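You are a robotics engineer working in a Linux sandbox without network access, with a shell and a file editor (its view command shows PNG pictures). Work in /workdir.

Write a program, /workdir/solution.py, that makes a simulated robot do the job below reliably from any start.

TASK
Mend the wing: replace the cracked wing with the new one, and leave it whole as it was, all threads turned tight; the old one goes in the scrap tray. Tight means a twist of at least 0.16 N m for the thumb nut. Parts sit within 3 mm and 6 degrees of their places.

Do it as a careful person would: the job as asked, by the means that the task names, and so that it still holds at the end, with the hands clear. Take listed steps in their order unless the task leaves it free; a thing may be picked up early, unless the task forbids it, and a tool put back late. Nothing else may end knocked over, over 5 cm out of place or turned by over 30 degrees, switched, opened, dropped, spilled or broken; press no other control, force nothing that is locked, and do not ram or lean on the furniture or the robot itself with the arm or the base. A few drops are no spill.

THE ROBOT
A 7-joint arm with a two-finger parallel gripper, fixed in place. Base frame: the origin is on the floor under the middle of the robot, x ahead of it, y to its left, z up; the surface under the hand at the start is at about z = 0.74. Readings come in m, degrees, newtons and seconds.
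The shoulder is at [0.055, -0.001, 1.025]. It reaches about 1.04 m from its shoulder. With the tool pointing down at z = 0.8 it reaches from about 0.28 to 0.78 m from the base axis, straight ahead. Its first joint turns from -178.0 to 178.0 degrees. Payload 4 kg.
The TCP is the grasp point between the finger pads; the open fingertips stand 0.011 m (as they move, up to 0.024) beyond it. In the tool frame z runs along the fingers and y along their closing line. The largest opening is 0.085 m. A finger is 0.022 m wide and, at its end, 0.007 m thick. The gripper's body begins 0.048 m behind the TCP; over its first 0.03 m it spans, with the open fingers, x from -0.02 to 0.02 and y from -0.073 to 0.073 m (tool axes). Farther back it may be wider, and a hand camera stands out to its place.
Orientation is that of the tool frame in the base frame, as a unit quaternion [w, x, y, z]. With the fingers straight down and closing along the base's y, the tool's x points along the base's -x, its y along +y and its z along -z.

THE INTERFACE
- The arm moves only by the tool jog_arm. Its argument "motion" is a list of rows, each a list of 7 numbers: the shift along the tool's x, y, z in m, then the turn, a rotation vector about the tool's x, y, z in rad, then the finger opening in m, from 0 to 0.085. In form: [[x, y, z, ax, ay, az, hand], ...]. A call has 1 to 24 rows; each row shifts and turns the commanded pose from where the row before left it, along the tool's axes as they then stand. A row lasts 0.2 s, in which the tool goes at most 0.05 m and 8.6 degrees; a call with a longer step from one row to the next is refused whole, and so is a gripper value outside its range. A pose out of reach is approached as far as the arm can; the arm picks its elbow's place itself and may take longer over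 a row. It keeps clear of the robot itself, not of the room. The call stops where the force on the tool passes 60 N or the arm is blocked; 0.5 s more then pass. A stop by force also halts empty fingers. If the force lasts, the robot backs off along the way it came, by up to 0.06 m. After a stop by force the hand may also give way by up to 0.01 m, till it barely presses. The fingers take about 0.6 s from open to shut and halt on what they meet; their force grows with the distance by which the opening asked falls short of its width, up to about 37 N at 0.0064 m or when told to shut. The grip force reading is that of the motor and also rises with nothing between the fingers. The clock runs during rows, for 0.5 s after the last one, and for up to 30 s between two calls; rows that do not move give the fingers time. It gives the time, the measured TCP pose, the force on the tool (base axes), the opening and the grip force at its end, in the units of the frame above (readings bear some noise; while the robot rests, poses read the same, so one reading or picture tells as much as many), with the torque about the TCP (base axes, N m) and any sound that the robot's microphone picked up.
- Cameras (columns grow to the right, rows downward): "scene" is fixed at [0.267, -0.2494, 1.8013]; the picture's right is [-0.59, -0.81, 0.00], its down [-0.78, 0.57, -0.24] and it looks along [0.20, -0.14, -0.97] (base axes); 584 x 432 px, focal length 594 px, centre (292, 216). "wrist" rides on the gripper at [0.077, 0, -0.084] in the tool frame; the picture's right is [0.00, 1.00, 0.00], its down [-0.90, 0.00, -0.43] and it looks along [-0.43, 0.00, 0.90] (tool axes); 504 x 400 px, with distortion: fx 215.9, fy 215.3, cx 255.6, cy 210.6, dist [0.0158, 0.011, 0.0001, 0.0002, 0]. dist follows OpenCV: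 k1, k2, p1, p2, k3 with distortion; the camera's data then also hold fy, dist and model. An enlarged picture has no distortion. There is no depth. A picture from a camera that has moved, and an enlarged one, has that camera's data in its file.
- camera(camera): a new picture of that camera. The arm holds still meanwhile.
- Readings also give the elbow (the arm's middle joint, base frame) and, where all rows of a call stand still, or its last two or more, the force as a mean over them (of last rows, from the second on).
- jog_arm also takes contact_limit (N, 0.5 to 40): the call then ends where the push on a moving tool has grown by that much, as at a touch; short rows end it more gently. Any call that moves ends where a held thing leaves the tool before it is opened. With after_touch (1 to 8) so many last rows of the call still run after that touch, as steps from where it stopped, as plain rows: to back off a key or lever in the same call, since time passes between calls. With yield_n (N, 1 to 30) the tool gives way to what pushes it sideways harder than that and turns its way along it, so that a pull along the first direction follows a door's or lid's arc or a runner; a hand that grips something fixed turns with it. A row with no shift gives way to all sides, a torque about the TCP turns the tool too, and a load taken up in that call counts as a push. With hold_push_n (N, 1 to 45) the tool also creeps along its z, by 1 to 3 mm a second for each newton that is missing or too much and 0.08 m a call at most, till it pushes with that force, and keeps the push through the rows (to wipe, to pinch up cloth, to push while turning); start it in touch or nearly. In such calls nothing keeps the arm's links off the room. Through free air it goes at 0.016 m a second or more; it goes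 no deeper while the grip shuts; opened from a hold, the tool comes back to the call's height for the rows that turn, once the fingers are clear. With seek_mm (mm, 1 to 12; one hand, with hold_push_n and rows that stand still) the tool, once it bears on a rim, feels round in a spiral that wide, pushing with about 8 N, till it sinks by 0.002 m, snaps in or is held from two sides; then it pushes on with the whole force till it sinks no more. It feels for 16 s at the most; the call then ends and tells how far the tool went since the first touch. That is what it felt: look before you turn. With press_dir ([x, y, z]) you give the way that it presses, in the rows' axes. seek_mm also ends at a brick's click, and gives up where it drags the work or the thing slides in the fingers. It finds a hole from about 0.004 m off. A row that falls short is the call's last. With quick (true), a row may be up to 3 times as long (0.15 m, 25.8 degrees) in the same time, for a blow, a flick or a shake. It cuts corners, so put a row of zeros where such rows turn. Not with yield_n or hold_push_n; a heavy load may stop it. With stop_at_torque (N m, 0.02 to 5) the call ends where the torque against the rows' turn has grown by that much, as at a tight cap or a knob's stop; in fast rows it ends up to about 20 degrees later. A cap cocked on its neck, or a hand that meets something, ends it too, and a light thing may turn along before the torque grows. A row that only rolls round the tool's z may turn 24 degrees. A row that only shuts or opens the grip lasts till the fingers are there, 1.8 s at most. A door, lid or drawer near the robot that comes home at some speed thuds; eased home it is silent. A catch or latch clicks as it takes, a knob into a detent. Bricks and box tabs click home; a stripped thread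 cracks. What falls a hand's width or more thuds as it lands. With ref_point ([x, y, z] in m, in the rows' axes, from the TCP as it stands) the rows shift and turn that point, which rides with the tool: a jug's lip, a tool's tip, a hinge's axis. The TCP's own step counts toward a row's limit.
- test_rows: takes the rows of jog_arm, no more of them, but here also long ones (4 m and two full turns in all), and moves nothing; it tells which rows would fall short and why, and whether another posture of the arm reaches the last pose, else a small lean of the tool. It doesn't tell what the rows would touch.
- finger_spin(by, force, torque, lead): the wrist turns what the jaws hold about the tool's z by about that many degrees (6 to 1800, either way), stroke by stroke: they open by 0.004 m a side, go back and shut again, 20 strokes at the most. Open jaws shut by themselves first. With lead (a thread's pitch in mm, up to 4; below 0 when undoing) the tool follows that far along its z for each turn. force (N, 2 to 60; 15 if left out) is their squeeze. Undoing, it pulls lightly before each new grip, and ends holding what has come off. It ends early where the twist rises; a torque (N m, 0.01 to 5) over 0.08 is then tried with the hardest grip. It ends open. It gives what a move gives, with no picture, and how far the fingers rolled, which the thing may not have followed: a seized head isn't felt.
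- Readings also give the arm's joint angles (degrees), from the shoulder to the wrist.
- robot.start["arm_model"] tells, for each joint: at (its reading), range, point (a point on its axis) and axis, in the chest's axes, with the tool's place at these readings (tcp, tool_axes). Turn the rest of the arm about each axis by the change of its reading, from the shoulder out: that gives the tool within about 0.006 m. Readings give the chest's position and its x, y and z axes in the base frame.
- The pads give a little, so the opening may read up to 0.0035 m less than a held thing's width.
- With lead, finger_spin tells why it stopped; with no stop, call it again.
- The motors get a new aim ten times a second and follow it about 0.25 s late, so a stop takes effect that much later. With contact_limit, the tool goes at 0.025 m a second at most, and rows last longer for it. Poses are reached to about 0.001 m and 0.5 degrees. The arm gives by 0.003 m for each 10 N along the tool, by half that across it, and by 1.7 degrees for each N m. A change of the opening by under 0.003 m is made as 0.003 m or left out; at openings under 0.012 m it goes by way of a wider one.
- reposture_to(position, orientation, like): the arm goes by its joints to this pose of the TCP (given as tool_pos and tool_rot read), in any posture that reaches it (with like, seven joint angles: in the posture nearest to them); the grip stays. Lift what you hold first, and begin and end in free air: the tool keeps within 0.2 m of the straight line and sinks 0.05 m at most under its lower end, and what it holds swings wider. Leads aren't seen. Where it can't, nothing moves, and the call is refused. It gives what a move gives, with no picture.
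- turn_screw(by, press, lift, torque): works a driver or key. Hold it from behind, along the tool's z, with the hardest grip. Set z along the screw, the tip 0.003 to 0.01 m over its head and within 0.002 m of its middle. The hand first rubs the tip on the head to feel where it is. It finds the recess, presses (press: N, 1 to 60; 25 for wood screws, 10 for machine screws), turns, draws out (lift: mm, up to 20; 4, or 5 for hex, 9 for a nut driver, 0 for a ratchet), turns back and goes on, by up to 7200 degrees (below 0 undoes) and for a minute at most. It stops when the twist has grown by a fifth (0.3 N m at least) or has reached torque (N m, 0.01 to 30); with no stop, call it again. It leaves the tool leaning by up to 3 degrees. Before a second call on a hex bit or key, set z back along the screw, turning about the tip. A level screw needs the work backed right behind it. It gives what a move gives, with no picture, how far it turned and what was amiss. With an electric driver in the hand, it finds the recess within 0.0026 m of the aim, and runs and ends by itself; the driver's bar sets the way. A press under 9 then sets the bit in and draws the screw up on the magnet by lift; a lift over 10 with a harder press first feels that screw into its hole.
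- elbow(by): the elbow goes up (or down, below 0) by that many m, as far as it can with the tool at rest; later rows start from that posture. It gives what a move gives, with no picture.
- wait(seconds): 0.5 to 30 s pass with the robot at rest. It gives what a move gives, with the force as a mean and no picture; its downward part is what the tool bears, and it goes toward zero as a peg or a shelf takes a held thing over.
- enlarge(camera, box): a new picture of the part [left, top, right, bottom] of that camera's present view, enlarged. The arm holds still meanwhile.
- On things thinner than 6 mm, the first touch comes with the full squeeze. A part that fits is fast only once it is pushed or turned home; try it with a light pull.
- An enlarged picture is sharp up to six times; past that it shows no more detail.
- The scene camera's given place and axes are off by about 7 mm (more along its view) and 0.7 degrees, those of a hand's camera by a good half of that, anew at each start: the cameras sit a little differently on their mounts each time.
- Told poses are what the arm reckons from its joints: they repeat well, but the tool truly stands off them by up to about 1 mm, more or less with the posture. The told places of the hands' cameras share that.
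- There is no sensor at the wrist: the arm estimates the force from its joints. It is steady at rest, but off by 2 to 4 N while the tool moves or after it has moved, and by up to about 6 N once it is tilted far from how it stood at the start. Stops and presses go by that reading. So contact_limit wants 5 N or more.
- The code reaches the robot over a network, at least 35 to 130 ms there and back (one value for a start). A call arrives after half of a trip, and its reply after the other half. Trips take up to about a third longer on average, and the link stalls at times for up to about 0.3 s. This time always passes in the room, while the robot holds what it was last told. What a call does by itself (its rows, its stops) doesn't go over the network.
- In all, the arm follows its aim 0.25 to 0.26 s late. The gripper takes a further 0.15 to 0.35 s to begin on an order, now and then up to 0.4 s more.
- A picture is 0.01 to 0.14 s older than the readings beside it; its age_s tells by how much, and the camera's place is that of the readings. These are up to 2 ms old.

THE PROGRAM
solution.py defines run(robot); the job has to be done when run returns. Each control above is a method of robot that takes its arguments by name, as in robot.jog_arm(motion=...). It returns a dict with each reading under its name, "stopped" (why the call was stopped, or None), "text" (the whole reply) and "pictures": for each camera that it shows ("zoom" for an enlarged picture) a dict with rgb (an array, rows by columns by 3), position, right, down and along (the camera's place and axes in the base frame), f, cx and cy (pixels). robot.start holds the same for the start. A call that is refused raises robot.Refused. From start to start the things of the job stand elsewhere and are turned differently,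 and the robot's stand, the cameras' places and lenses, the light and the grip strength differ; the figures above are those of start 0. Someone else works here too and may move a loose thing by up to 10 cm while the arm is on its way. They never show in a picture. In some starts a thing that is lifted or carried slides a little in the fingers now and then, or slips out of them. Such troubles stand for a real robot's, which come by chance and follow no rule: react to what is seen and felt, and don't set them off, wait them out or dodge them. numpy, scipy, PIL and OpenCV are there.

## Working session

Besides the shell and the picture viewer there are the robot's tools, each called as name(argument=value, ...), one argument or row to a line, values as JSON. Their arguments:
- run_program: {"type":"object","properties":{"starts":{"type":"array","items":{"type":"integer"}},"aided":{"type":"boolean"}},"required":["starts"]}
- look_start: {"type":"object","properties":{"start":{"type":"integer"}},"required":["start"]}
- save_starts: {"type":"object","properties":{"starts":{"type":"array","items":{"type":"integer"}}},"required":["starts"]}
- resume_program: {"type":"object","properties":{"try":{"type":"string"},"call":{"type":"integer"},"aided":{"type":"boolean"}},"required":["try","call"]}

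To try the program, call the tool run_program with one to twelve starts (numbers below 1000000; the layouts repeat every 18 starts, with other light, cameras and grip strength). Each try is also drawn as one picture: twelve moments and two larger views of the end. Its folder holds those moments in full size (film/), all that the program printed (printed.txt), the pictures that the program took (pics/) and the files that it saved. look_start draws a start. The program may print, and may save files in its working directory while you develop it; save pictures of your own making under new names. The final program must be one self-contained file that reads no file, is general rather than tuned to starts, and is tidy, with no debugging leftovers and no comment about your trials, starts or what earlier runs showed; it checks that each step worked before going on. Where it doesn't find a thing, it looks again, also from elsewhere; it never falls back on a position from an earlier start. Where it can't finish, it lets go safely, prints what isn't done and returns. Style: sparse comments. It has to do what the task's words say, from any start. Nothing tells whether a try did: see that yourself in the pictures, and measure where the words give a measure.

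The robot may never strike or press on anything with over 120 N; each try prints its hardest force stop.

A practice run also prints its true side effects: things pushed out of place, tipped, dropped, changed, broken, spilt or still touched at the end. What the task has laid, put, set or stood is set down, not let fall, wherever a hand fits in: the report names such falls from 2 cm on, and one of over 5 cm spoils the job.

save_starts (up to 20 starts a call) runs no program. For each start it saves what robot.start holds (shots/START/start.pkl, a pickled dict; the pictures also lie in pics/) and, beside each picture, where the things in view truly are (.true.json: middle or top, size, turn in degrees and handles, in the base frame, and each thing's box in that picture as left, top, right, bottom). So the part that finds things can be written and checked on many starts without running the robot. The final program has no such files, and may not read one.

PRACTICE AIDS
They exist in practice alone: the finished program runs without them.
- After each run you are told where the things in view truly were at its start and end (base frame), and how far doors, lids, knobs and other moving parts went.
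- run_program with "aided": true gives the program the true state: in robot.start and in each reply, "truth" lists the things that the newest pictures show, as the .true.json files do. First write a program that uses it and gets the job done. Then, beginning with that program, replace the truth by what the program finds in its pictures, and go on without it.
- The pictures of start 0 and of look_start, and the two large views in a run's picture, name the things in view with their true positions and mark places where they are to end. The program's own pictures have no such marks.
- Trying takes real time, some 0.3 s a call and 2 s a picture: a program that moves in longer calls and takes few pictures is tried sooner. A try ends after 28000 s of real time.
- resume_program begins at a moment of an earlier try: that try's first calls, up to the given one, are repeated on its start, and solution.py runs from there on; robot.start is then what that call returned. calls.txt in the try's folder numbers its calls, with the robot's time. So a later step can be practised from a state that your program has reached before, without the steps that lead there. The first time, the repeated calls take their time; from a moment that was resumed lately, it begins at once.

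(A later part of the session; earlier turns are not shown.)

```bash
cd /workdir && sed -n 1,420p src/c_job.py
```

```text
# Heights over the table
WING_SEAT, CLAMP_SEAT, NUT_SEAT, NUT_LOOSE, STUD_TOP, TRAY_FLOOR = 0.070, 0.072, 0.0762, 0.0825, 0.088, 0.004
TRAVEL = 0.15

STUDS = (0.032, -0.032)
PITCH = 0.001
SWING = 30              # degrees each way at which the fingers still clear the clamp's knob
TIGHT = 0.16
TOUCH, BUMP = 6, 15
WRIST = 155
WIDE = 0.085


class Lost(Trouble):
    """A part is not where, or not held as, it was thought to be."""


class Part:
    """Frame: the middle of the underside, x lengthwise, y to the rear.

    The usual grip closes along y with the fingertips at hold. A part that lies badly is pinched along x instead,
    with the fingertips bite deep beyond pinch, from any roll within open_side."""
    squeeze, sure, snags, rolls, thickness = 0.0, 0.18, 0, (), None

    def __init__(self, name, tint):
        self.name, self.tint, self.pose = name, tint, None

    def resting(self, spot, R):
        """The pose, turned by R, in which the part lies on that spot."""
        return Pose(spot + (abs(R[2]) @ self.size * UP - self.size[2] * R[:, 2]) / 2, R)

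    @property
    def lies_badly(self):
        return self.pose.tilt > 35 or self.snags % 3 == 2

    def way_up(self, views, pose):
        return pose


class Nut(Part):
    outline, at_hand, whole, play = NUT, NUT, WHOLE_NUT, "xyz"
    size, grain, yaws, rolls = (0.024, 0.024, 0.014), 0.001, [0], [90]
    hold, width, opening, squeeze = (0, 0, 0.0018), 0.0235, 0.031, 0.012
    pinch, bite, pinch_width, open_side = (0, 0, 0.009), 0.004, 0.0235, (-180, 180)
    thickness, twist = 0.014, 0.0

    @property
    def lies_badly(self):
        return self.pose.tilt > (35 if self.snags % 3 else 15)

    def way_up(self, views, pose):
        """The two ends look alike but for the collar underneath."""
        over, _ = WHOLE_NUT.refine(views, pose.then(Pose(0.016 * UP, about_x(180))), "xyzab", 0.001)
        return over if COLLAR.merit(views, over) > 0.05 else pose


class Clamp(Part):
    outline, at_hand, whole, play = CLAMP, CLAMP_AT_HAND, WHOLE_CLAMP, "xyzbc"
    size, grain, yaws, rolls = (0.092, 0.022, 0.016), 0.002, range(0, 180, 5), [108]
    hold, width, opening, thickness = (0, 0, 0.0056), 0.014, 0.026, 0.004
    pinch, bite, pinch_width, open_side = (0, 0, 0.017), 0.011, 0.022, (-90, 90)
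    seat = CLAMP_SEAT

    def way_up(self, views, pose):
        bare = CLAMP.merit(views, pose) > 0.1 and KNOB.merit(views, pose) < -0.17
        return pose.then(Pose(0.004 * UP, about_x(180))) if bare else pose


class Wing(Part):
    outline, at_hand, whole, play, sure = WING, WING_AT_HAND, WHOLE_WING, "xyzbc", 0.35
    size, grain, yaws, rolls = (0.221, 0.086, 0.038), 0.004, range(0, 360, 4), range(-120, 106, 15)
    hold, width, opening = (0, 0.0394, 0.0165), 0.0025, 0.016
    pinch, bite, pinch_width, open_side = (0.1091, 0, 0.019), 0.004, 0.0025, (-85, 45)
    seat = WING_SEAT


class Tray(Part):
    outline = TRAY
    size, grain, yaws = (0.275, 0.15, 0.036), 0.005, range(0, 180, 4)


class Job:
    def __init__(self, robot):
        self.robot = robot
        self.arm = Arm(robot)
        self.eye = Eye(robot, self.arm)
        self.table = 0.74
        self.mount = self.work_yaw = None
        self.held = self.grasp = self.gripped = None
        self.unsecured = []
        self.nuts = [Nut("first nut", "yellow"), Nut("second nut", "yellow")]
        self.clamp = Clamp("clamp", "black")
        self.old_wing, self.new_wing = Wing("cracked wing", "beige"), Wing("new wing", "orange")
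        self.tray = Tray("scrap tray", "red")

    # Getting about

    @property
    def tool(self):
        return Pose(self.arm.pos, self.arm.rot)

    def go(self, p, R=None, **options):
        arrived = self.arm.move(p, R, **options)
        self.check_held()
        if not arrived:
            raise Lost("the arm was stopped on its way")

    def descend(self, p, R):
        """Feels for obstacles on the way. The force is noisy, so only a second stop counts."""
        if not self.arm.move(p, R, step=0.01, rest=2, contact_limit=BUMP):
            self.check_held()
            self.go(p, R, step=0.01, rest=2, contact_limit=BUMP)

    def travel(self, p, R, hand=None):
        """Up to a height that clears the work, then over; ends at p or above it."""
        arm, level, step = self.arm, self.table + TRAVEL, 0.015 if self.held else 0.035
        if arm.p[2] < level - 0.003:
            self.go(at_height(arm.p, level), step=0.01 if self.held else step)
        for again in (False, True):
            if again or arm.twisted:
                arm.move(at_height(arm.p, max(arm.p[2], self.table + 0.32)), step=step)
                arm.untwist()
            arrived = arm.move(at_height(p, max(level, p[2])), R, hand, step, rest=2)
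            self.check_held()
            if arrived:
                return arm.lift_elbow()
        raise Lost("the arm was stopped on its way")

    def camera_to(self, place, yaw, lean, hand=None):
        R = pointing_down(yaw) @ about_y(lean)
        self.travel(place - R @ self.eye.in_tool.pose.p, R, None if self.held else hand)

    def survey(self, x=0.0, y=-0.13):
        self.camera_to(self.mount.at(x, y, 0.49), self.mount.yaw + 90, 20, WIDE)
        return self.eye.whole()

    # Finding things

    def spot_mount(self, view):
        """The grey wing with its two nuts, which tells it from the leaflet's orange ones."""
        fits = []
        for nut in patches(view, "yellow", self.table + STUD_TOP, 0.00045)[:12]:
            guesses = [Pose(at_height(nut, self.table + WING_SEAT) - x * heading(yaw), about_z(yaw))
                       for yaw in Wing.yaws for x in STUDS]
            pose, score = MOUNTED_WING.search([view], guesses, 0.004, 0.004, keep=2)
            floor = np.array([[pose.at(x, -0.02, 0) for x in (-0.05, 0, 0.05)]])
            if score > 0.35 and view.share("orange", floor) < 0.5:
                fits.append((score, pose))
        return max(fits, key=lambda fit: fit[0])[1] if fits else None

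    def find_mount(self):
        scene = View(self.robot.start["pictures"]["scene"])
        seen = self.spot_mount(scene)
        ahead = bearing((seen.p if seen else scene.on_plane(scene.middle, self.table)) - self.arm.shoulder)
        self.arm.unwind()
        for aside, out in ((0, 0.5), (25, 0.54), (-25, 0.54), (-60, 0.5), (0, 0.44), (60, 0.5)):
            place = at_height(self.arm.shoulder + out * heading(ahead + aside), self.table + 0.49)
            self.camera_to(place, ahead + aside, 22, WIDE)
            wing = self.spot_mount(self.eye.whole())
            if wing:
                view = self.eye.zoom(wing.p, 0.13)
                wing, score = MOUNTED_WING.search([view], [wing, wing.turned(180)], 0.004, 0.002)
                if score > 0.3:
                    self.mount = wing.raised(-WING_SEAT)
                    self.work_yaw = self.arm.easier(wing.p, wing.yaw)
                    return
        raise Trouble("the mounted wing was not found")

    def calibrate(self):
        """Looks at the nuts from several sides and solves for the mount's place and the camera's error together."""
        views, side = [], np.sign(wrap(self.work_yaw - self.mount.yaw - 90))
        for yaw, lean, ahead, y, height in ((-90, 0, 0.03, 0.0, 0.15), (-90, 20, -0.02, -0.08, 0.17),
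                                            (-125, 0, 0.05, 0.0, 0.2), (-20, 32, 0.0, -0.08, 0.19),
                                            (125, 10, 0.02, -0.04, 0.24), (90, 25, -0.03, 0.0, 0.17),
                                            (90, 0, 0.03, -0.08, 0.15), (90, -18, 0.075, 0.01, 0.125)):
            yaw = self.mount.yaw + 90 + side * yaw
            self.camera_to(self.mount.at(0, y, STUD_TOP + height) + ahead * heading(yaw), yaw, lean)
            views.append(self.eye.zoom([self.mount.at(x, 0, STUD_TOP) for x in STUDS], 0.03))
        first = self.mount

        def misses(state):
            self.mount, self.eye.fix[:] = Pose(first.p + state[:3], first.R @ turn(state[3] * UP)), state[4:]
            off = [(view.project(self.mount.at(*top)) - pixel) / view.scale(self.mount.at(*top)) / 0.0001
                   for view, top, pixel in sightings]
            return np.concatenate(off + [state[4:7] / 0.005, state[7:] / 0.01])

        state, height = np.zeros(10), Nut.size[2]
        for radius in (0.024, 0.003):
            fits = [(view, x, *NUT.search([view], [self.seat_of(NUT_SEAT, x)], radius, 0.001, "xy"))
                    for view in views for x in STUDS]
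            sightings = [(view, (x, 0, NUT_SEAT + height), view.project(nut.at(0, 0, height)))
                         for view, x, nut, score in fits if score > 0.2]
            state = least_squares(misses, state, x_scale=0.001, loss="soft_l1").x
            error = np.median(abs(misses(state)))
        if len(sightings) < 10 or error > 3:
            raise Trouble("the nuts could not be measured")
        self.table = self.mount.p[2]
        self.old_wing.pose, self.clamp.pose = self.seat_of(WING_SEAT), self.seat_of(CLAMP_SEAT)
        for nut, x in zip(self.nuts, STUDS):
            nut.pose = self.seat_of(NUT_SEAT, x)

    def seat_of(self, height, x=0.0):
        return Pose(self.mount.at(x, 0, height), self.mount.R)

    def without_twin(self, part, view):
        if part in self.nuts:
            twin = self.nuts[1 - self.nuts.index(part)].pose
            view.ignore(twin.at(0, 0, -0.001) + 1.15 * WHOLE_NUT.points @ twin.R.T)
        return view

    def sightings(self, part, view):
        length, width, height = part.size
        places = [p for p in patches(self.without_twin(part, view), part.tint, self.table + height / 2, length * width)
                  if -0.38 < self.mount.local(p)[1] < 0.09 + 0.3 * length and 0.22 < flat(p - self.arm.shoulder) < 0.88]
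        return sorted(places, key=lambda p: flat(p - part.pose.p)) if part.pose else places

    def leads(self, part):
        """Places worth a close look: where the part last was, then what the surveys turn up."""
        if part.pose:
            yield at_height(part.pose.p, self.table)
        for x, y in ((0, -0.13), (-0.22, -0.15), (0.22, -0.15), (0, -0.22)):
            yield from self.sightings(part, self.survey(x, y))[:3]

    def by_mount(self, place):
        return (abs(self.mount.local(place)[:2]) < (0.16, 0.11)).all()

    def close_views(self, part, place):
        """Two pictures of the place, and the spots in them that are worth a search."""
        height, margin = 0.23 + 0.45 * part.size[0], 0.03 + 0.55 * part.size[0]
        x, y, _ = self.mount.local(place)
        self.camera_to(self.mount.at(x, min(y - 0.15 * height, 0.0), height), self.work_yaw, 8)
        view = self.eye.whole()
        place = view.in_line(place, self.table + part.size[2] / 2)
        spots = [place] + [p for p in self.sightings(part, view) if 0.01 < flat(p - place) < 0.03 + 0.4 * part.size[0]][:1]
        span = spots + [view.in_line(spot, self.table + STUD_TOP) for spot in spots if self.by_mount(spot)]
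        views = [self.eye.zoom(span, margin)]
        self.camera_to(self.mount.at(x, y + (0.3 if y < -0.12 else -0.55) * height, height), self.work_yaw, 8)
        views.append(self.eye.zoom(span, margin))
        return [self.without_twin(part, view) for view in views], spots

    def fits(self, part, views, spots):
        """Poses that the part may have on the lines of sight to these spots; ordinary ones first."""
        def search(outline, Rs, heights, free):
            guesses = [part.resting(at_height(views[0].in_line(spot, z + abs(R[2]) @ part.size / 2), z), R)
                       for R in Rs for z in self.table + np.array(heights) for spot in spots]
            return outline.search(views, guesses, 0.015 + 4 * part.grain, part.grain, free)

        for heights in ([0.0], np.arange(3 * part.grain, 0.09, 3 * part.grain)):
            pose, score = search(part.outline, map(about_z, part.yaws), heights, "xyzc")
            tilted, better = part.outline.refine(views, pose, "xyzabc", part.grain)
            if 4 < tilted.tilt < 50 and better > score + 0.03:
                pose = tilted
            elif abs(pose.p[2] - self.table) < 0.003:
                pose, _ = part.outline.refine(views, Pose(at_height(pose.p, self.table), pose.R), coarse=0.0005)
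            yield part.way_up(views, pose)
        for roll in part.rolls:
            Rs = [about_z(yaw) @ about_x(roll) for yaw in range(0, 360, 6)]
            yield search(part.whole, Rs, [0.0, CLAMP_SEAT] if self.by_mount(spots[0]) else [0.0], "xyzabc")[0]

    def merit(self, part, views, pose):
        """How likely the pose is. The two wings differ only in colour."""
        def share(tint):
            inside = pose.at(0, 0, part.size[2] / 8) + 0.75 * part.outline.points[None] @ pose.R.T
            return max(view.share(tint, inside) for view in views)

        if pose.p[2] < self.table - 0.004 or isinstance(part, Wing) and (share("orange") > 0.5) != (part is self.new_wing):
            return 0.0
        merit = (part.outline if pose.tilt < 35 else part.whole).merit(views, pose)
        return merit + np.interp(share("yellow"), (0.1, 0.2, 0.7), (-0.1, 0, 0.04)) if isinstance(part, Nut) else merit

    def locate(self, part):
        best, found, tried = 0.04, None, []
        for lead in self.leads(part):
            if any(flat(lead - place) < 0.012 for place in tried[1:]):
                continue
            tried.append(lead)
            views, spots = self.close_views(part, lead)
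            for pose in self.fits(part, views, spots):
                merit = self.merit(part, views, pose)
                if merit > best:
                    best, found = merit, pose
                if best > 0.15:
                    part.pose = found
                    return
        if not found:
            raise Trouble(f"the {part.name} was not found")
        part.pose = found

    def at_hand(self, part, guesses, radius, free):
        """Fits the part, at or in the fingers, to a new picture."""
        guess = guesses[0]
        outline = part.at_hand if guess.R[:, 0] @ self.arm.rot[:, 0] > 0 else part.at_hand.mirrored()
        view = self.eye.zoom(guess.p + np.clip(outline.points, -0.04, 0.04) @ guess.R.T, 0.012)
        return outline.search([view], guesses, radius, 0.001, free, keep=2)

    # Handling parts

    def check_held(self):
        if self.held and self.arm.width < max(0.0012, self.gripped - 0.005):
            part, self.held = self.held, None
            part.pose = self.tool.then(self.grasp)
            raise Lost(f"the {part.name} slipped out of the fingers")

    def measure_grasp(self, free=None):
        """Parts may slide in the fingers, so their place in the hand is measured anew."""
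        guesses = [self.tool.then(self.grasp).raised(dz) for dz in np.arange(-0.011, 0.005, 0.001)]
        pose, score = self.at_hand(self.held, guesses, 0.0 if free else 0.002, free or self.held.play)
        if score > 0.15:
            self.grasp = self.tool.inverse().then(pose)
        elif not free:
            raise Lost(f"the {self.held.name} has shifted in the hand")

    def grip_pose(self, part, yaw):
        return part.pose.then(Pose(part.hold + TIPS * UP, pointing_down(yaw)))

    def grip_yaw(self, part, goal):
        """The tool's turn on the part that suits the wrist both here and at the goal."""
        def cost(yaw):
            here = self.arm.wrist_angle(part.pose.at(*part.hold), part.pose.yaw + yaw)
            there = self.arm.wrist_angle(goal.p, goal.yaw + yaw if isinstance(part, Wing) else self.work_yaw)
            return abs(here - there) + 1000 * (abs(here) > WRIST)
        first = self.work_yaw - part.pose.yaw + (0, 90, 45, 135)[part.snags % 4] if isinstance(part, Nut) else 0
        return min((first, first + 180), key=cost)

    def hover(self, grip, opening):
        above = grip.then(Pose(-0.02 * UP, np.eye(3)))
        self.travel(above.p, above.R, opening)
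        self.descend(above.p, above.R)

    def take(self, part, grip, width):
        """Goes in to the grip, shuts the fingers and lifts the part off what it lies on."""
        arm = self.arm
        if any(arm.move(grip.p, grip.R, step=0.004, rest=1, contact_limit=TOUCH + 1) for _ in range(2)):
            arm.settle(grip.p, grip.R, 0.0007, 3)
        elif np.linalg.norm(arm.pos - grip.p) < 0.004:
            arm.rise(0.002)
        else:
            raise Lost(f"the fingers met something at the {part.name}")
        arm.fingers(part.squeeze)
        if abs(arm.width - width) > min(0.003, 0.6 * width):
            raise Lost(f"the {part.name} was not gripped")
        self.held, self.grasp, self.gripped = part, self.tool.inverse().then(part.pose), width
        clear = arm.p + (0.022 if part.pose.p[2] > self.table + 0.02 else 0.006) * UP
        for _ in range(3):
            lifted = arm.move(clear, step=0.003, contact_limit=TOUCH + 2)
            self.check_held()
            if lifted:
                part.snags = 0
                return
        self.release()
        raise Lost(f"the {part.name} does not lift")

    def pick(self, part, goal):
        yaw = self.grip_yaw(part, goal)
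        part.snags += 1
        self.hover(self.grip_pose(part, yaw), part.opening)
        free, radius, sure = ("xy" if isinstance(part, Nut) else "xyc"), 0.006, part.sure
        if isinstance(part, Wing) and np.linalg.norm(part.pose.p - self.seat_of(WING_SEAT).p) < 0.004:
            free, radius, sure = "yc", 0.0, 0.1      # the studs hide the bores
        pose, score = self.at_hand(part, [part.pose], radius, free)
        if score < sure:
            raise Lost(f"the {part.name} is not where it was")
        part.pose = pose
        self.take(part, self.grip_pose(part, yaw), part.width)

    def fouling(self, part, grip):
        """How much of the hand would brush the mounted wing at this grip or on the way down to it."""
        if isinstance(part, Wing) or part.pose.p[2] > self.table + 0.055:
            return 0
        count = 0
        for back, low in ((0.0, 0.06), (0.02, 0.0)):
            x, y, z = self.mount.local(grip.p + (HAND - back * UP) @ grip.R.T).T
            count += np.sum((abs(x) < 0.114) & (abs(y) < 0.046) & (z > low) & (z < np.minimum(0.11, 0.106 + y / 2)))
        return count

    def seize(self, part, point, R, width, bite):
        """Takes the part at point with the hand turned to R, but leant as it takes to clear the mounted wing."""
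        floor = max(self.table, part.pose.p[2] - part.resting(np.zeros(3), part.pose.R).p[2])

        def grip_with(R):
            room = (point[2] - floor - 0.001 - FINGER / 2 * abs(R[2, 0])) / -R[2, 2]
            return Pose(point + (min(bite, room) - TIPS) * R[:, 2], R)

        grip = min((grip_with(R @ about_y(lean)) for lean in (0, 15, -15, 30, -30, 45)), key=lambda g: self.fouling(part, g))
        part.snags += 1
        if self.fouling(part, grip) and part.snags < 3:
            raise Lost(f"the wing is in the way of this grip on the {part.name}")
        self.hover(grip, max(0.016, width + 0.008))
        self.take(part, grip, width)

    def pinch(self, part):
        """Takes a part that lies badly so that leaning the hand, camera up, will right it."""
        pose = part.pose
        if isinstance(part, Nut):
            across = np.cross(UP, pose.R[:, 2])
            if not 15 < pose.tilt < 160:
                across = heading(self.work_yaw + 90 * part.snags + (0 if self.by_mount(pose.p) else 90))
            pose = part.pose = pose.turned(bearing(across @ pose.R))
        head_start = 25 * np.sign(pose.roll) * (abs(pose.roll) > 120 and not self.by_mount(pose.p))
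        roll = np.clip(pose.roll - head_start, *part.open_side)
        ends = sorted((pose.at(*np.multiply(part.pinch, (side, 1, 1))) for side in (1, -1)),
                      key=lambda end: flat(end - self.arm.shoulder))
        point, R = ends[part.snags % 2], pose.R @ about_x(-roll) @ pointing_down(-90 if roll > 0 else 90)
        if abs(self.arm.wrist_angle(point, yaw_and_lean(R)[0])) > (WRIST if pose.tilt > 15 else 90):
            R = R @ about_z(180)
        self.seize(part, point, R, part.pinch_width, part.bite)

    def nip(self, part, x, yaw, width):
        """Takes an overturned part straight from above."""
        point = part.pose.at(x, 0, part.thickness / 2)
        self.seize(part, point, pointing_down(self.arm.easier(point, yaw)), width, 0.003)

    def shift(self, spot, R, most=55):
        """Sets the held part down on spot, as upright as the hand gets it by leaning from R."""
        turns = [R @ about_y(lean) @ self.grasp.R for lean in range(-most // 2, most + 1)]
        target = self.held.resting(spot, max(turns, key=lambda turned: turned[2, 2]))
        self.go(self.arm.p - 0.015 * self.arm.R[:, 2], step=0.005)
        self.go(at_height(self.arm.p, self.table + 0.2), step=0.01)
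```

```bash
cd /workdir && sed -n 420,810p src/c_job.py
```

```text
        self.go(at_height(self.arm.p, self.table + 0.2), step=0.01)
        self.travel(*self.tool_for(target.raised(0.14)))
        self.set_down(target, 0.016)

    def set_right(self, part):
        """Brings a part that lies badly to a free place and, a quarter turn at a time, onto its underside."""
        for _ in range(4):
            if not part.lies_badly and not self.fouling(part, self.grip_pose(part, self.grip_yaw(part, self.mount))):
                return
            pose, R = part.pose, pointing_down(self.work_yaw)
            spot = self.free_spot(part, 0.1, part.size[0] - 0.02).p
            if part is self.clamp and pose.tilt > 140:
                self.nip(part, 0.0, pose.yaw, part.size[1])
                outward = np.copysign(45, self.mount.local(spot)[0])
                self.shift(spot + 0.006 * UP, pointing_down(self.mount.yaw + 90) @ about_x(outward), 0)
            elif part.thickness and 70 < pose.tilt < 120 and part.snags % 2:
                end = (part.size[0] / 2 - 0.012) * (-1) ** (part.snags // 2)
                self.nip(part, end, bearing(pose.R[:, 2]) + 90, part.thickness)
                self.shift(spot, R @ about_y(np.degrees(np.arcsin(self.arm.R[2, 0]))), 0)
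            else:
                self.pinch(part)
                self.shift(spot, R)
            if self.by_mount(pose.p):
                self.restack()
            self.locate(part)
        raise Lost(f"the {part.name} does not lie upright")

    def tool_for(self, target):
        """The tool's pose, leant if need be, that puts the held part at target."""
        R = level = target.R @ self.grasp.R.T
        for _ in range(3):
            R = self.arm.reaching(target.p - R @ self.grasp.p, level)
        return target.p - R @ self.grasp.p, R

    def nearest_turn(self, target, yaw):
        """target, turned as the held part's symmetry allows so that the tool comes nearest to yaw."""
        change = wrap(yaw - bearing((target.R @ self.grasp.R.T)[:, 0]))
        if isinstance(self.held, Nut):
            return target.turned(change)
        return target.turned(180) if isinstance(self.held, Clamp) and abs(change) > 90 else target

    def lower(self, z):
        """Lowers the held part until it bears on something; returns how far above z it stopped."""
        for _ in range(2):
            gap = self.tool.then(self.grasp).p[2] - z
            self.arm.rise(-gap - 0.002, step=0.002, rest=1, contact_limit=TOUCH)
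            self.check_held()
            if self.tool.then(self.grasp).p[2] - z > 0.002:
                self.measure_grasp("z")
            gap = self.tool.then(self.grasp).p[2] - z
            if gap < 0.002:
                break
        return gap

    def release(self):
        part, self.held = self.held, None
        part.pose = self.tool.then(self.grasp)
        self.arm.fingers(max(part.opening, self.gripped + 0.007))
        self.arm.move(self.arm.p - 0.025 * self.arm.R[:, 2], step=0.01)

    def set_down(self, target, clearance):
        self.travel(*self.tool_for(target))
        self.descend(*self.tool_for(target.raised(clearance)))
        if self.lower(target.p[2]) > 0.012:
            raise Lost(f"something is in the way of the {self.held.name}")
        self.release()

    def over_studs(self, target, yaw):
        """Brings the held part down over the studs to target; it stays in the fingers."""
        target = self.nearest_turn(target, yaw)
        above = target.raised(self.table + STUD_TOP + 0.004 - target.p[2])
        self.travel(*self.tool_for(above))
        self.go(*self.tool_for(above.raised(0.01)), rest=2)
        self.measure_grasp()
        for shift in [np.zeros(3)] + [r * heading(way) for r in (0.001, 0.002) for way in (0, 120, 240, 180, 300, 60)]:
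            aim = Pose(above.at(*shift), above.R)
            self.go(*self.tool_for(aim), step=0.005, rest=2)
            self.measure_grasp()
            self.arm.settle(*self.tool_for(aim), 0.0004)
            gap = self.lower(target.p[2])
            if gap < 0.0025:
                return
            self.go(self.arm.p + (above.p[2] - target.p[2] - gap) * UP, step=0.003)
        raise Lost(f"the {self.held.name} does not go over the stud")

    # Parking

    def clutter(self, view, points):
        """Which of these points on the table show anything but bare table."""
        pixels = view.project(points)
        tinted = sum(colour(view.rgb, tint) for tint in ("red", "orange", "yellow"))
        busy = (tinted > 0) | (np.linalg.norm(view.edges(1.5), axis=2) > 0.3)
        return view.sample((~busy).astype(np.float32), pixels) < 0.5

    def free_spot(self, part, length, depth=0.004):
        """A bare place on the table, with room for the fingers round a patch of this size."""
        view = self.survey()
        x, y = np.mgrid[-0.4:0.4:0.004, -0.38:0.14:0.004]
        points = self.mount.p + np.dstack([x, y, 0 * x]) @ self.mount.R.T
        itself = np.zeros(x.shape, bool)
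        for z in part.pose.at(0, 0, part.size[2] / 2)[2] + np.linspace(-0.5, 0.5, 5) * part.size[1]:
            inside = part.pose.local(view.in_line(points, z)) - part.size[2] / 2 * UP
            itself |= (abs(inside) < np.array(part.size) / 2 + 0.01).all(2)
        taken = (self.clutter(view, points) & ~itself) | ((abs(x) < 0.12) & (y > -0.09)) | (y < -0.36) | (abs(x) > 0.39)
        taken = ndi.maximum_filter(taken, (round(length / 0.004), round(depth / 0.004)))
        room = np.minimum(ndi.distance_transform_edt(~taken) * 0.004, 0.055)
        reach = np.linalg.norm((points - self.arm.shoulder)[..., :2], axis=2)
        merit = np.where((reach > 0.27) & (reach < 0.68) & (y < 0) & (room > 0.025), room - 0.08 * np.hypot(x, y + 0.16), -1)
        if merit.max() == -1:
            raise Trouble(f"there is no room to put the {part.name} down")
        return Pose(points.reshape(-1, 3)[merit.argmax()], self.mount.R)

    def park(self, spot):
        part = self.held
        for _ in range(3):
            spot = self.nearest_turn(spot, self.work_yaw)
            self.travel(*self.tool_for(spot))
            view = self.eye.whole()
            x, y = np.mgrid[-0.03:0.05:0.004, -0.04:0.04:0.004]
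            below = spot.p + np.dstack([x, y, 0 * x]) @ about_z(self.work_yaw).T
            if view.share("red", below) + view.share("orange", below) < 0.03:
                return self.set_down(spot, 0.016)
            spot = self.free_spot(part, part.size[0])
        raise Trouble(f"there is no room to put the {part.name} down")

    # Threads

    def nut_height(self, x):
        """How far the nut on that stud stands above its seat, seen from the hand around it."""
        guesses = [self.seat_of(NUT_SEAT + dz, x) for dz in np.arange(-0.002, 0.013, 0.001)]
        pose, score = self.at_hand(Nut, guesses, 0.0, "z")
        if score < 0.12:
            raise Lost("the nut is not on its stud")
        return pose.p[2] - self.table - NUT_SEAT

    def around_nut(self, x, height, yaw):
        """Sets the open fingers round the nut, by way of a lift if they are not nearly there."""
        arm = self.arm
        p, R = self.mount.at(x, 0, NUT_SEAT + height + 0.004 + TIPS), pointing_down(self.work_yaw + yaw)
        if arm.hand != Nut.opening:
            arm.fingers(Nut.opening)
        for attempt in range(3):
            if attempt or np.linalg.norm(arm.pos - p) > 0.004 or arm.push > 10:
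                if flat(arm.pos - p) > 0.02:
                    self.travel(p, R)
                else:
                    arm.move(at_height(arm.p, p[2] + 0.016), step=0.005)
                arm.move(p + 0.016 * UP, R, rest=1)
                arm.settle(p + 0.016 * UP, R, 0.001)
                arm.move(p, R, step=0.004, rest=1, contact_limit=TOUCH + 1)
                if np.linalg.norm(arm.pos - p) > 0.004:
                    continue
            if arm.settle(p, R, 0.0008, 4):
                return
        raise Lost("the fingers do not get round the nut")

    def spin(self, x, height, way, strokes):
        """way: 1 undoes, -1 does up."""
        dz = way * PITCH * 2 * SWING / 360
        for stroke in range(strokes):
            self.around_nut(x, max(0.0, height + stroke * dz), -way * SWING)
            self.arm.jog([[0] * 6 + [Nut.squeeze]] + self.arm.rolls(2 * way * SWING, dz, Nut.squeeze)
                         + [[0] * 6 + [Nut.opening]] + self.arm.rolls(-2 * way * SWING, 0, Nut.opening))

    def lifts_off(self, x, height):
        arm = self.arm
        self.around_nut(x, height, -SWING)
        arm.fingers(Nut.squeeze)
        before = arm.pos[2]
        arm.rise(0.003, step=0.002, rest=1)
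        free = arm.pos[2] - before > 0.0018 and self.nut_height(x) > height + 0.0015
        arm.rise(-0.003, step=0.002)
        arm.fingers(Nut.opening)
        return free

    def unscrew(self, nut, x):
        self.around_nut(x, 0.0, -SWING)
        height = self.nut_height(x)
        for _ in range(20):
            left = (NUT_LOOSE - NUT_SEAT - height) / PITCH * 360 / (2 * SWING)
            self.spin(x, height, 1, int(np.clip(left + 3, 3, 9)))
            before, height = height, self.nut_height(x)
            nut.pose = self.seat_of(NUT_SEAT + height, x)
            if height > 0.003 and (left < 7 or height - before < 0.0003) and self.lifts_off(x, height):
                return
        raise Trouble(f"the {nut.name} does not come off")

    def twist(self, x, yaw):
        """Turns the nut on with the hardest grip; returns the twist that it bears at rest."""
        arm = self.arm
        self.around_nut(x, 0.0, yaw)
        arm.fingers(0.0)
        arm.jog(arm.rolls(-12, 0, 0.0))
        loaded = arm.reading["moment"][2]
        arm.fingers(Nut.opening)
        return loaded - arm.reading["moment"][2]

    def screw_down(self, nut, x):
        height = self.nut_height(x)
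        stalls = 0
        while height > 0.0006:
            self.spin(x, height, -1, int(np.clip(height / PITCH * 360 / (2 * SWING), 2, 9)))
            before, height = height, self.nut_height(x)
            stalls += before - height < 0.0002
            if stalls and height < 0.0015:
                break
            if stalls > 3:
                raise Trouble(f"the {nut.name} does not run down its thread")
        nut.pose = self.seat_of(NUT_SEAT, x)
        twists = [0.0]
        for _ in range(10):
            self.spin(x, 0.0, -1, 2)
            twists.append(max(self.twist(x, yaw) for yaw in (SWING, SWING - 10, SWING - 20)))
            nut.twist = sorted(twists)[-2]
            if nut.twist > 1.25 * TIGHT:
                break
        self.arm.rise(0.025, step=0.01)

    # The steps

    def persist(self, part, step, look=True):
        """Runs a step that moves a part; if the part goes astray, finds it and begins the step again."""
        for _ in range(9):
            try:
                if look:
                    self.locate(part)
                return step()
            except Lost as lost:
                print(f"Trying again: {lost}.")
                self.let_go()
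                look = True
        raise Trouble(f"the {part.name} keeps going astray")

    def put_aside(self, part, look=False):
        def step():
            self.set_right(part)
            spot = self.free_spot(part, part.size[0])
            self.pick(part, spot)
            self.park(spot)
        self.persist(part, step, look)

    def take_off_nuts(self):
        for nut, x in zip(self.nuts, STUDS):
            self.unscrew(nut, x)
            self.put_aside(nut)

    def take_off_clamp(self):
        self.put_aside(self.clamp)

    def in_tray(self):
        self.locate(self.tray)
        if abs(wrap(self.tray.pose.yaw - self.mount.yaw)) > 90:
            self.tray.pose = self.tray.pose.turned(180)
        wing = self.tray.pose.inverse().then(self.old_wing.pose)
        ends = wing.p + np.array(both_ends(110, WING_END)) / 1000 @ wing.R.T
        return (abs(ends[..., :2]) < (0.138, 0.075)).all() and ends[..., 2].min(1).max() < 0.01

    def follow_tray(self):
        """Looks past the held wing, in case the tray has been moved."""
        views = [self.eye.whole()]
        _, unmoved = TRAY_PAST_WING.refine(views, self.tray.pose, coarse=0.001)
        guesses = [self.tray.pose.turned(yaw) for yaw in range(-40, 41, 4)]
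        pose, score = TRAY_PAST_WING.search(views, guesses, 0.12, Tray.grain)
        if score > max(0.35, unmoved + 0.1) and flat(pose.p - self.tray.pose.p) < 0.115:
            self.tray.pose = pose

    def scrap_old_wing(self, look=False):
        wing, tray = self.old_wing, self.tray

        def step():
            if self.in_tray():
                return
            if wing.lies_badly:
                self.pinch(wing)
                self.shift(tray.pose.at(0, 0, TRAY_FLOOR), pointing_down(tray.pose.yaw + 90), 44)
            else:
                self.pick(wing, tray.pose)
                self.travel(*self.tool_for(Pose(tray.pose.at(0, -0.1, 0), tray.pose.R)))
                self.follow_tray()
                self.set_down(tray.pose.raised(TRAY_FLOOR), 0.045)
            self.locate(wing)
            if not self.in_tray():
                raise Lost("the cracked wing is not in the tray")
        self.persist(wing, step, look)

    def check_seated(self, part):
        seat = self.seat_of(part.seat)
        views, _ = self.close_views(part, seat.p)
        part.pose, score = part.outline.refine(views, seat, "xyzabc")
        if score < 0.2 or np.linalg.norm(part.pose.p - seat.p) > 0.0035 or part.pose.tilt > 5:
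            raise Lost(f"the {part.name} does not sit in its place")

    def restack(self):
        """Going after a fallen part, the hand may have knocked those that no nut holds yet."""
        try:
            for part in self.unsecured:
                self.check_seated(part)
        except Lost:
            parts, self.unsecured = self.unsecured, []
            for part in parts[1:]:
                self.put_aside(part, look=True)
            for part in parts:
                self.fit(part)

    def fit(self, part):
        seat = self.seat_of(part.seat)

        def step():
            self.set_right(part)
            self.pick(part, seat)
            if isinstance(part, Wing):
                x, y, _ = self.mount.local(self.arm.p)
                if y > -0.06:
                    self.travel(self.mount.at(x, -0.08, 0), self.arm.R)
            self.over_studs(seat, self.work_yaw)
            self.release()
            self.check_seated(part)
        self.persist(part, step)
        self.unsecured.append(part)

    def fit_wing(self):
        self.fit(self.new_wing)

    def fit_clamp(self):
        self.fit(self.clamp)

    def fit_nut(self, nut, x):
        seat = self.seat_of(NUT_LOOSE, x)

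        def step():
            self.set_right(nut)
            if flat(nut.pose.p - seat.p) > 0.003 or nut.pose.p[2] > seat.p[2] + 0.002:
                self.pick(nut, seat)
                self.over_studs(seat, self.work_yaw + SWING)
                self.held, nut.pose = None, seat
                self.arm.jog(self.arm.rolls(-2 * SWING, -0.001, Nut.squeeze) + [[0] * 6 + [Nut.opening]]
                             + self.arm.rolls(2 * SWING, 0.002, Nut.opening) + [[0] * 6 + [Nut.opening]])
            self.screw_down(nut, x)
        self.persist(nut, step)

    def fit_nuts(self):
        for nut, x in zip(self.nuts, STUDS):
            self.fit_nut(nut, x)
            self.unsecured = []

    def check_all(self):
        self.scrap_old_wing(look=True)
        self.check_seated(self.new_wing)
        for nut in self.nuts:
            print(f"The {nut.name} bears {nut.twist:.2f} N m.")
            if nut.twist < TIGHT:
                raise Trouble(f"the {nut.name} did not come tight")
        self.survey()

    def let_go(self):
        """Sets what is held down, back on the table if it came from there, and lifts the hand clear."""
        arm = self.arm
        if self.held and self.held.pose.p[2] < self.table + 0.002 and self.by_mount(arm.p):
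            with contextlib.suppress(Trouble):
                self.set_down(self.held.pose, 0.016)
        if self.held:
            if arm.push < BUMP:
                arm.rise(self.table - self.tool.then(self.grasp).p[2] - 0.002, step=0.004, contact_limit=TOUCH)
            self.release()
        elif arm.hand < arm.width:
            arm.fingers(min(WIDE, max(0.016, arm.width + 0.008)))
        arm.move(at_height(arm.p, max(arm.p[2], self.table + TRAVEL)), step=0.015)


def run(robot):
    job = Job(robot)
    steps = [("find the mount", job.find_mount), ("measure the mount", job.calibrate),
             ("take off the nuts", job.take_off_nuts), ("take off the clamp", job.take_off_clamp),
             ("scrap the cracked wing", job.scrap_old_wing), ("fit the new wing", job.fit_wing),
             ("fit the clamp", job.fit_clamp), ("fit and tighten the nuts", job.fit_nuts),
             ("check the work", job.check_all)]
    for done, (_, step) in enumerate(steps):
        try:
            step()
        except Exception as trouble:
            print(f"Stopped: {trouble}. Not done: {', '.join(name for name, _ in steps[done:])}.")
            with contextlib.suppress(Trouble, robot.Refused):
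                job.let_go()
            return
    print("The wing is replaced and both nuts are tight.")
```

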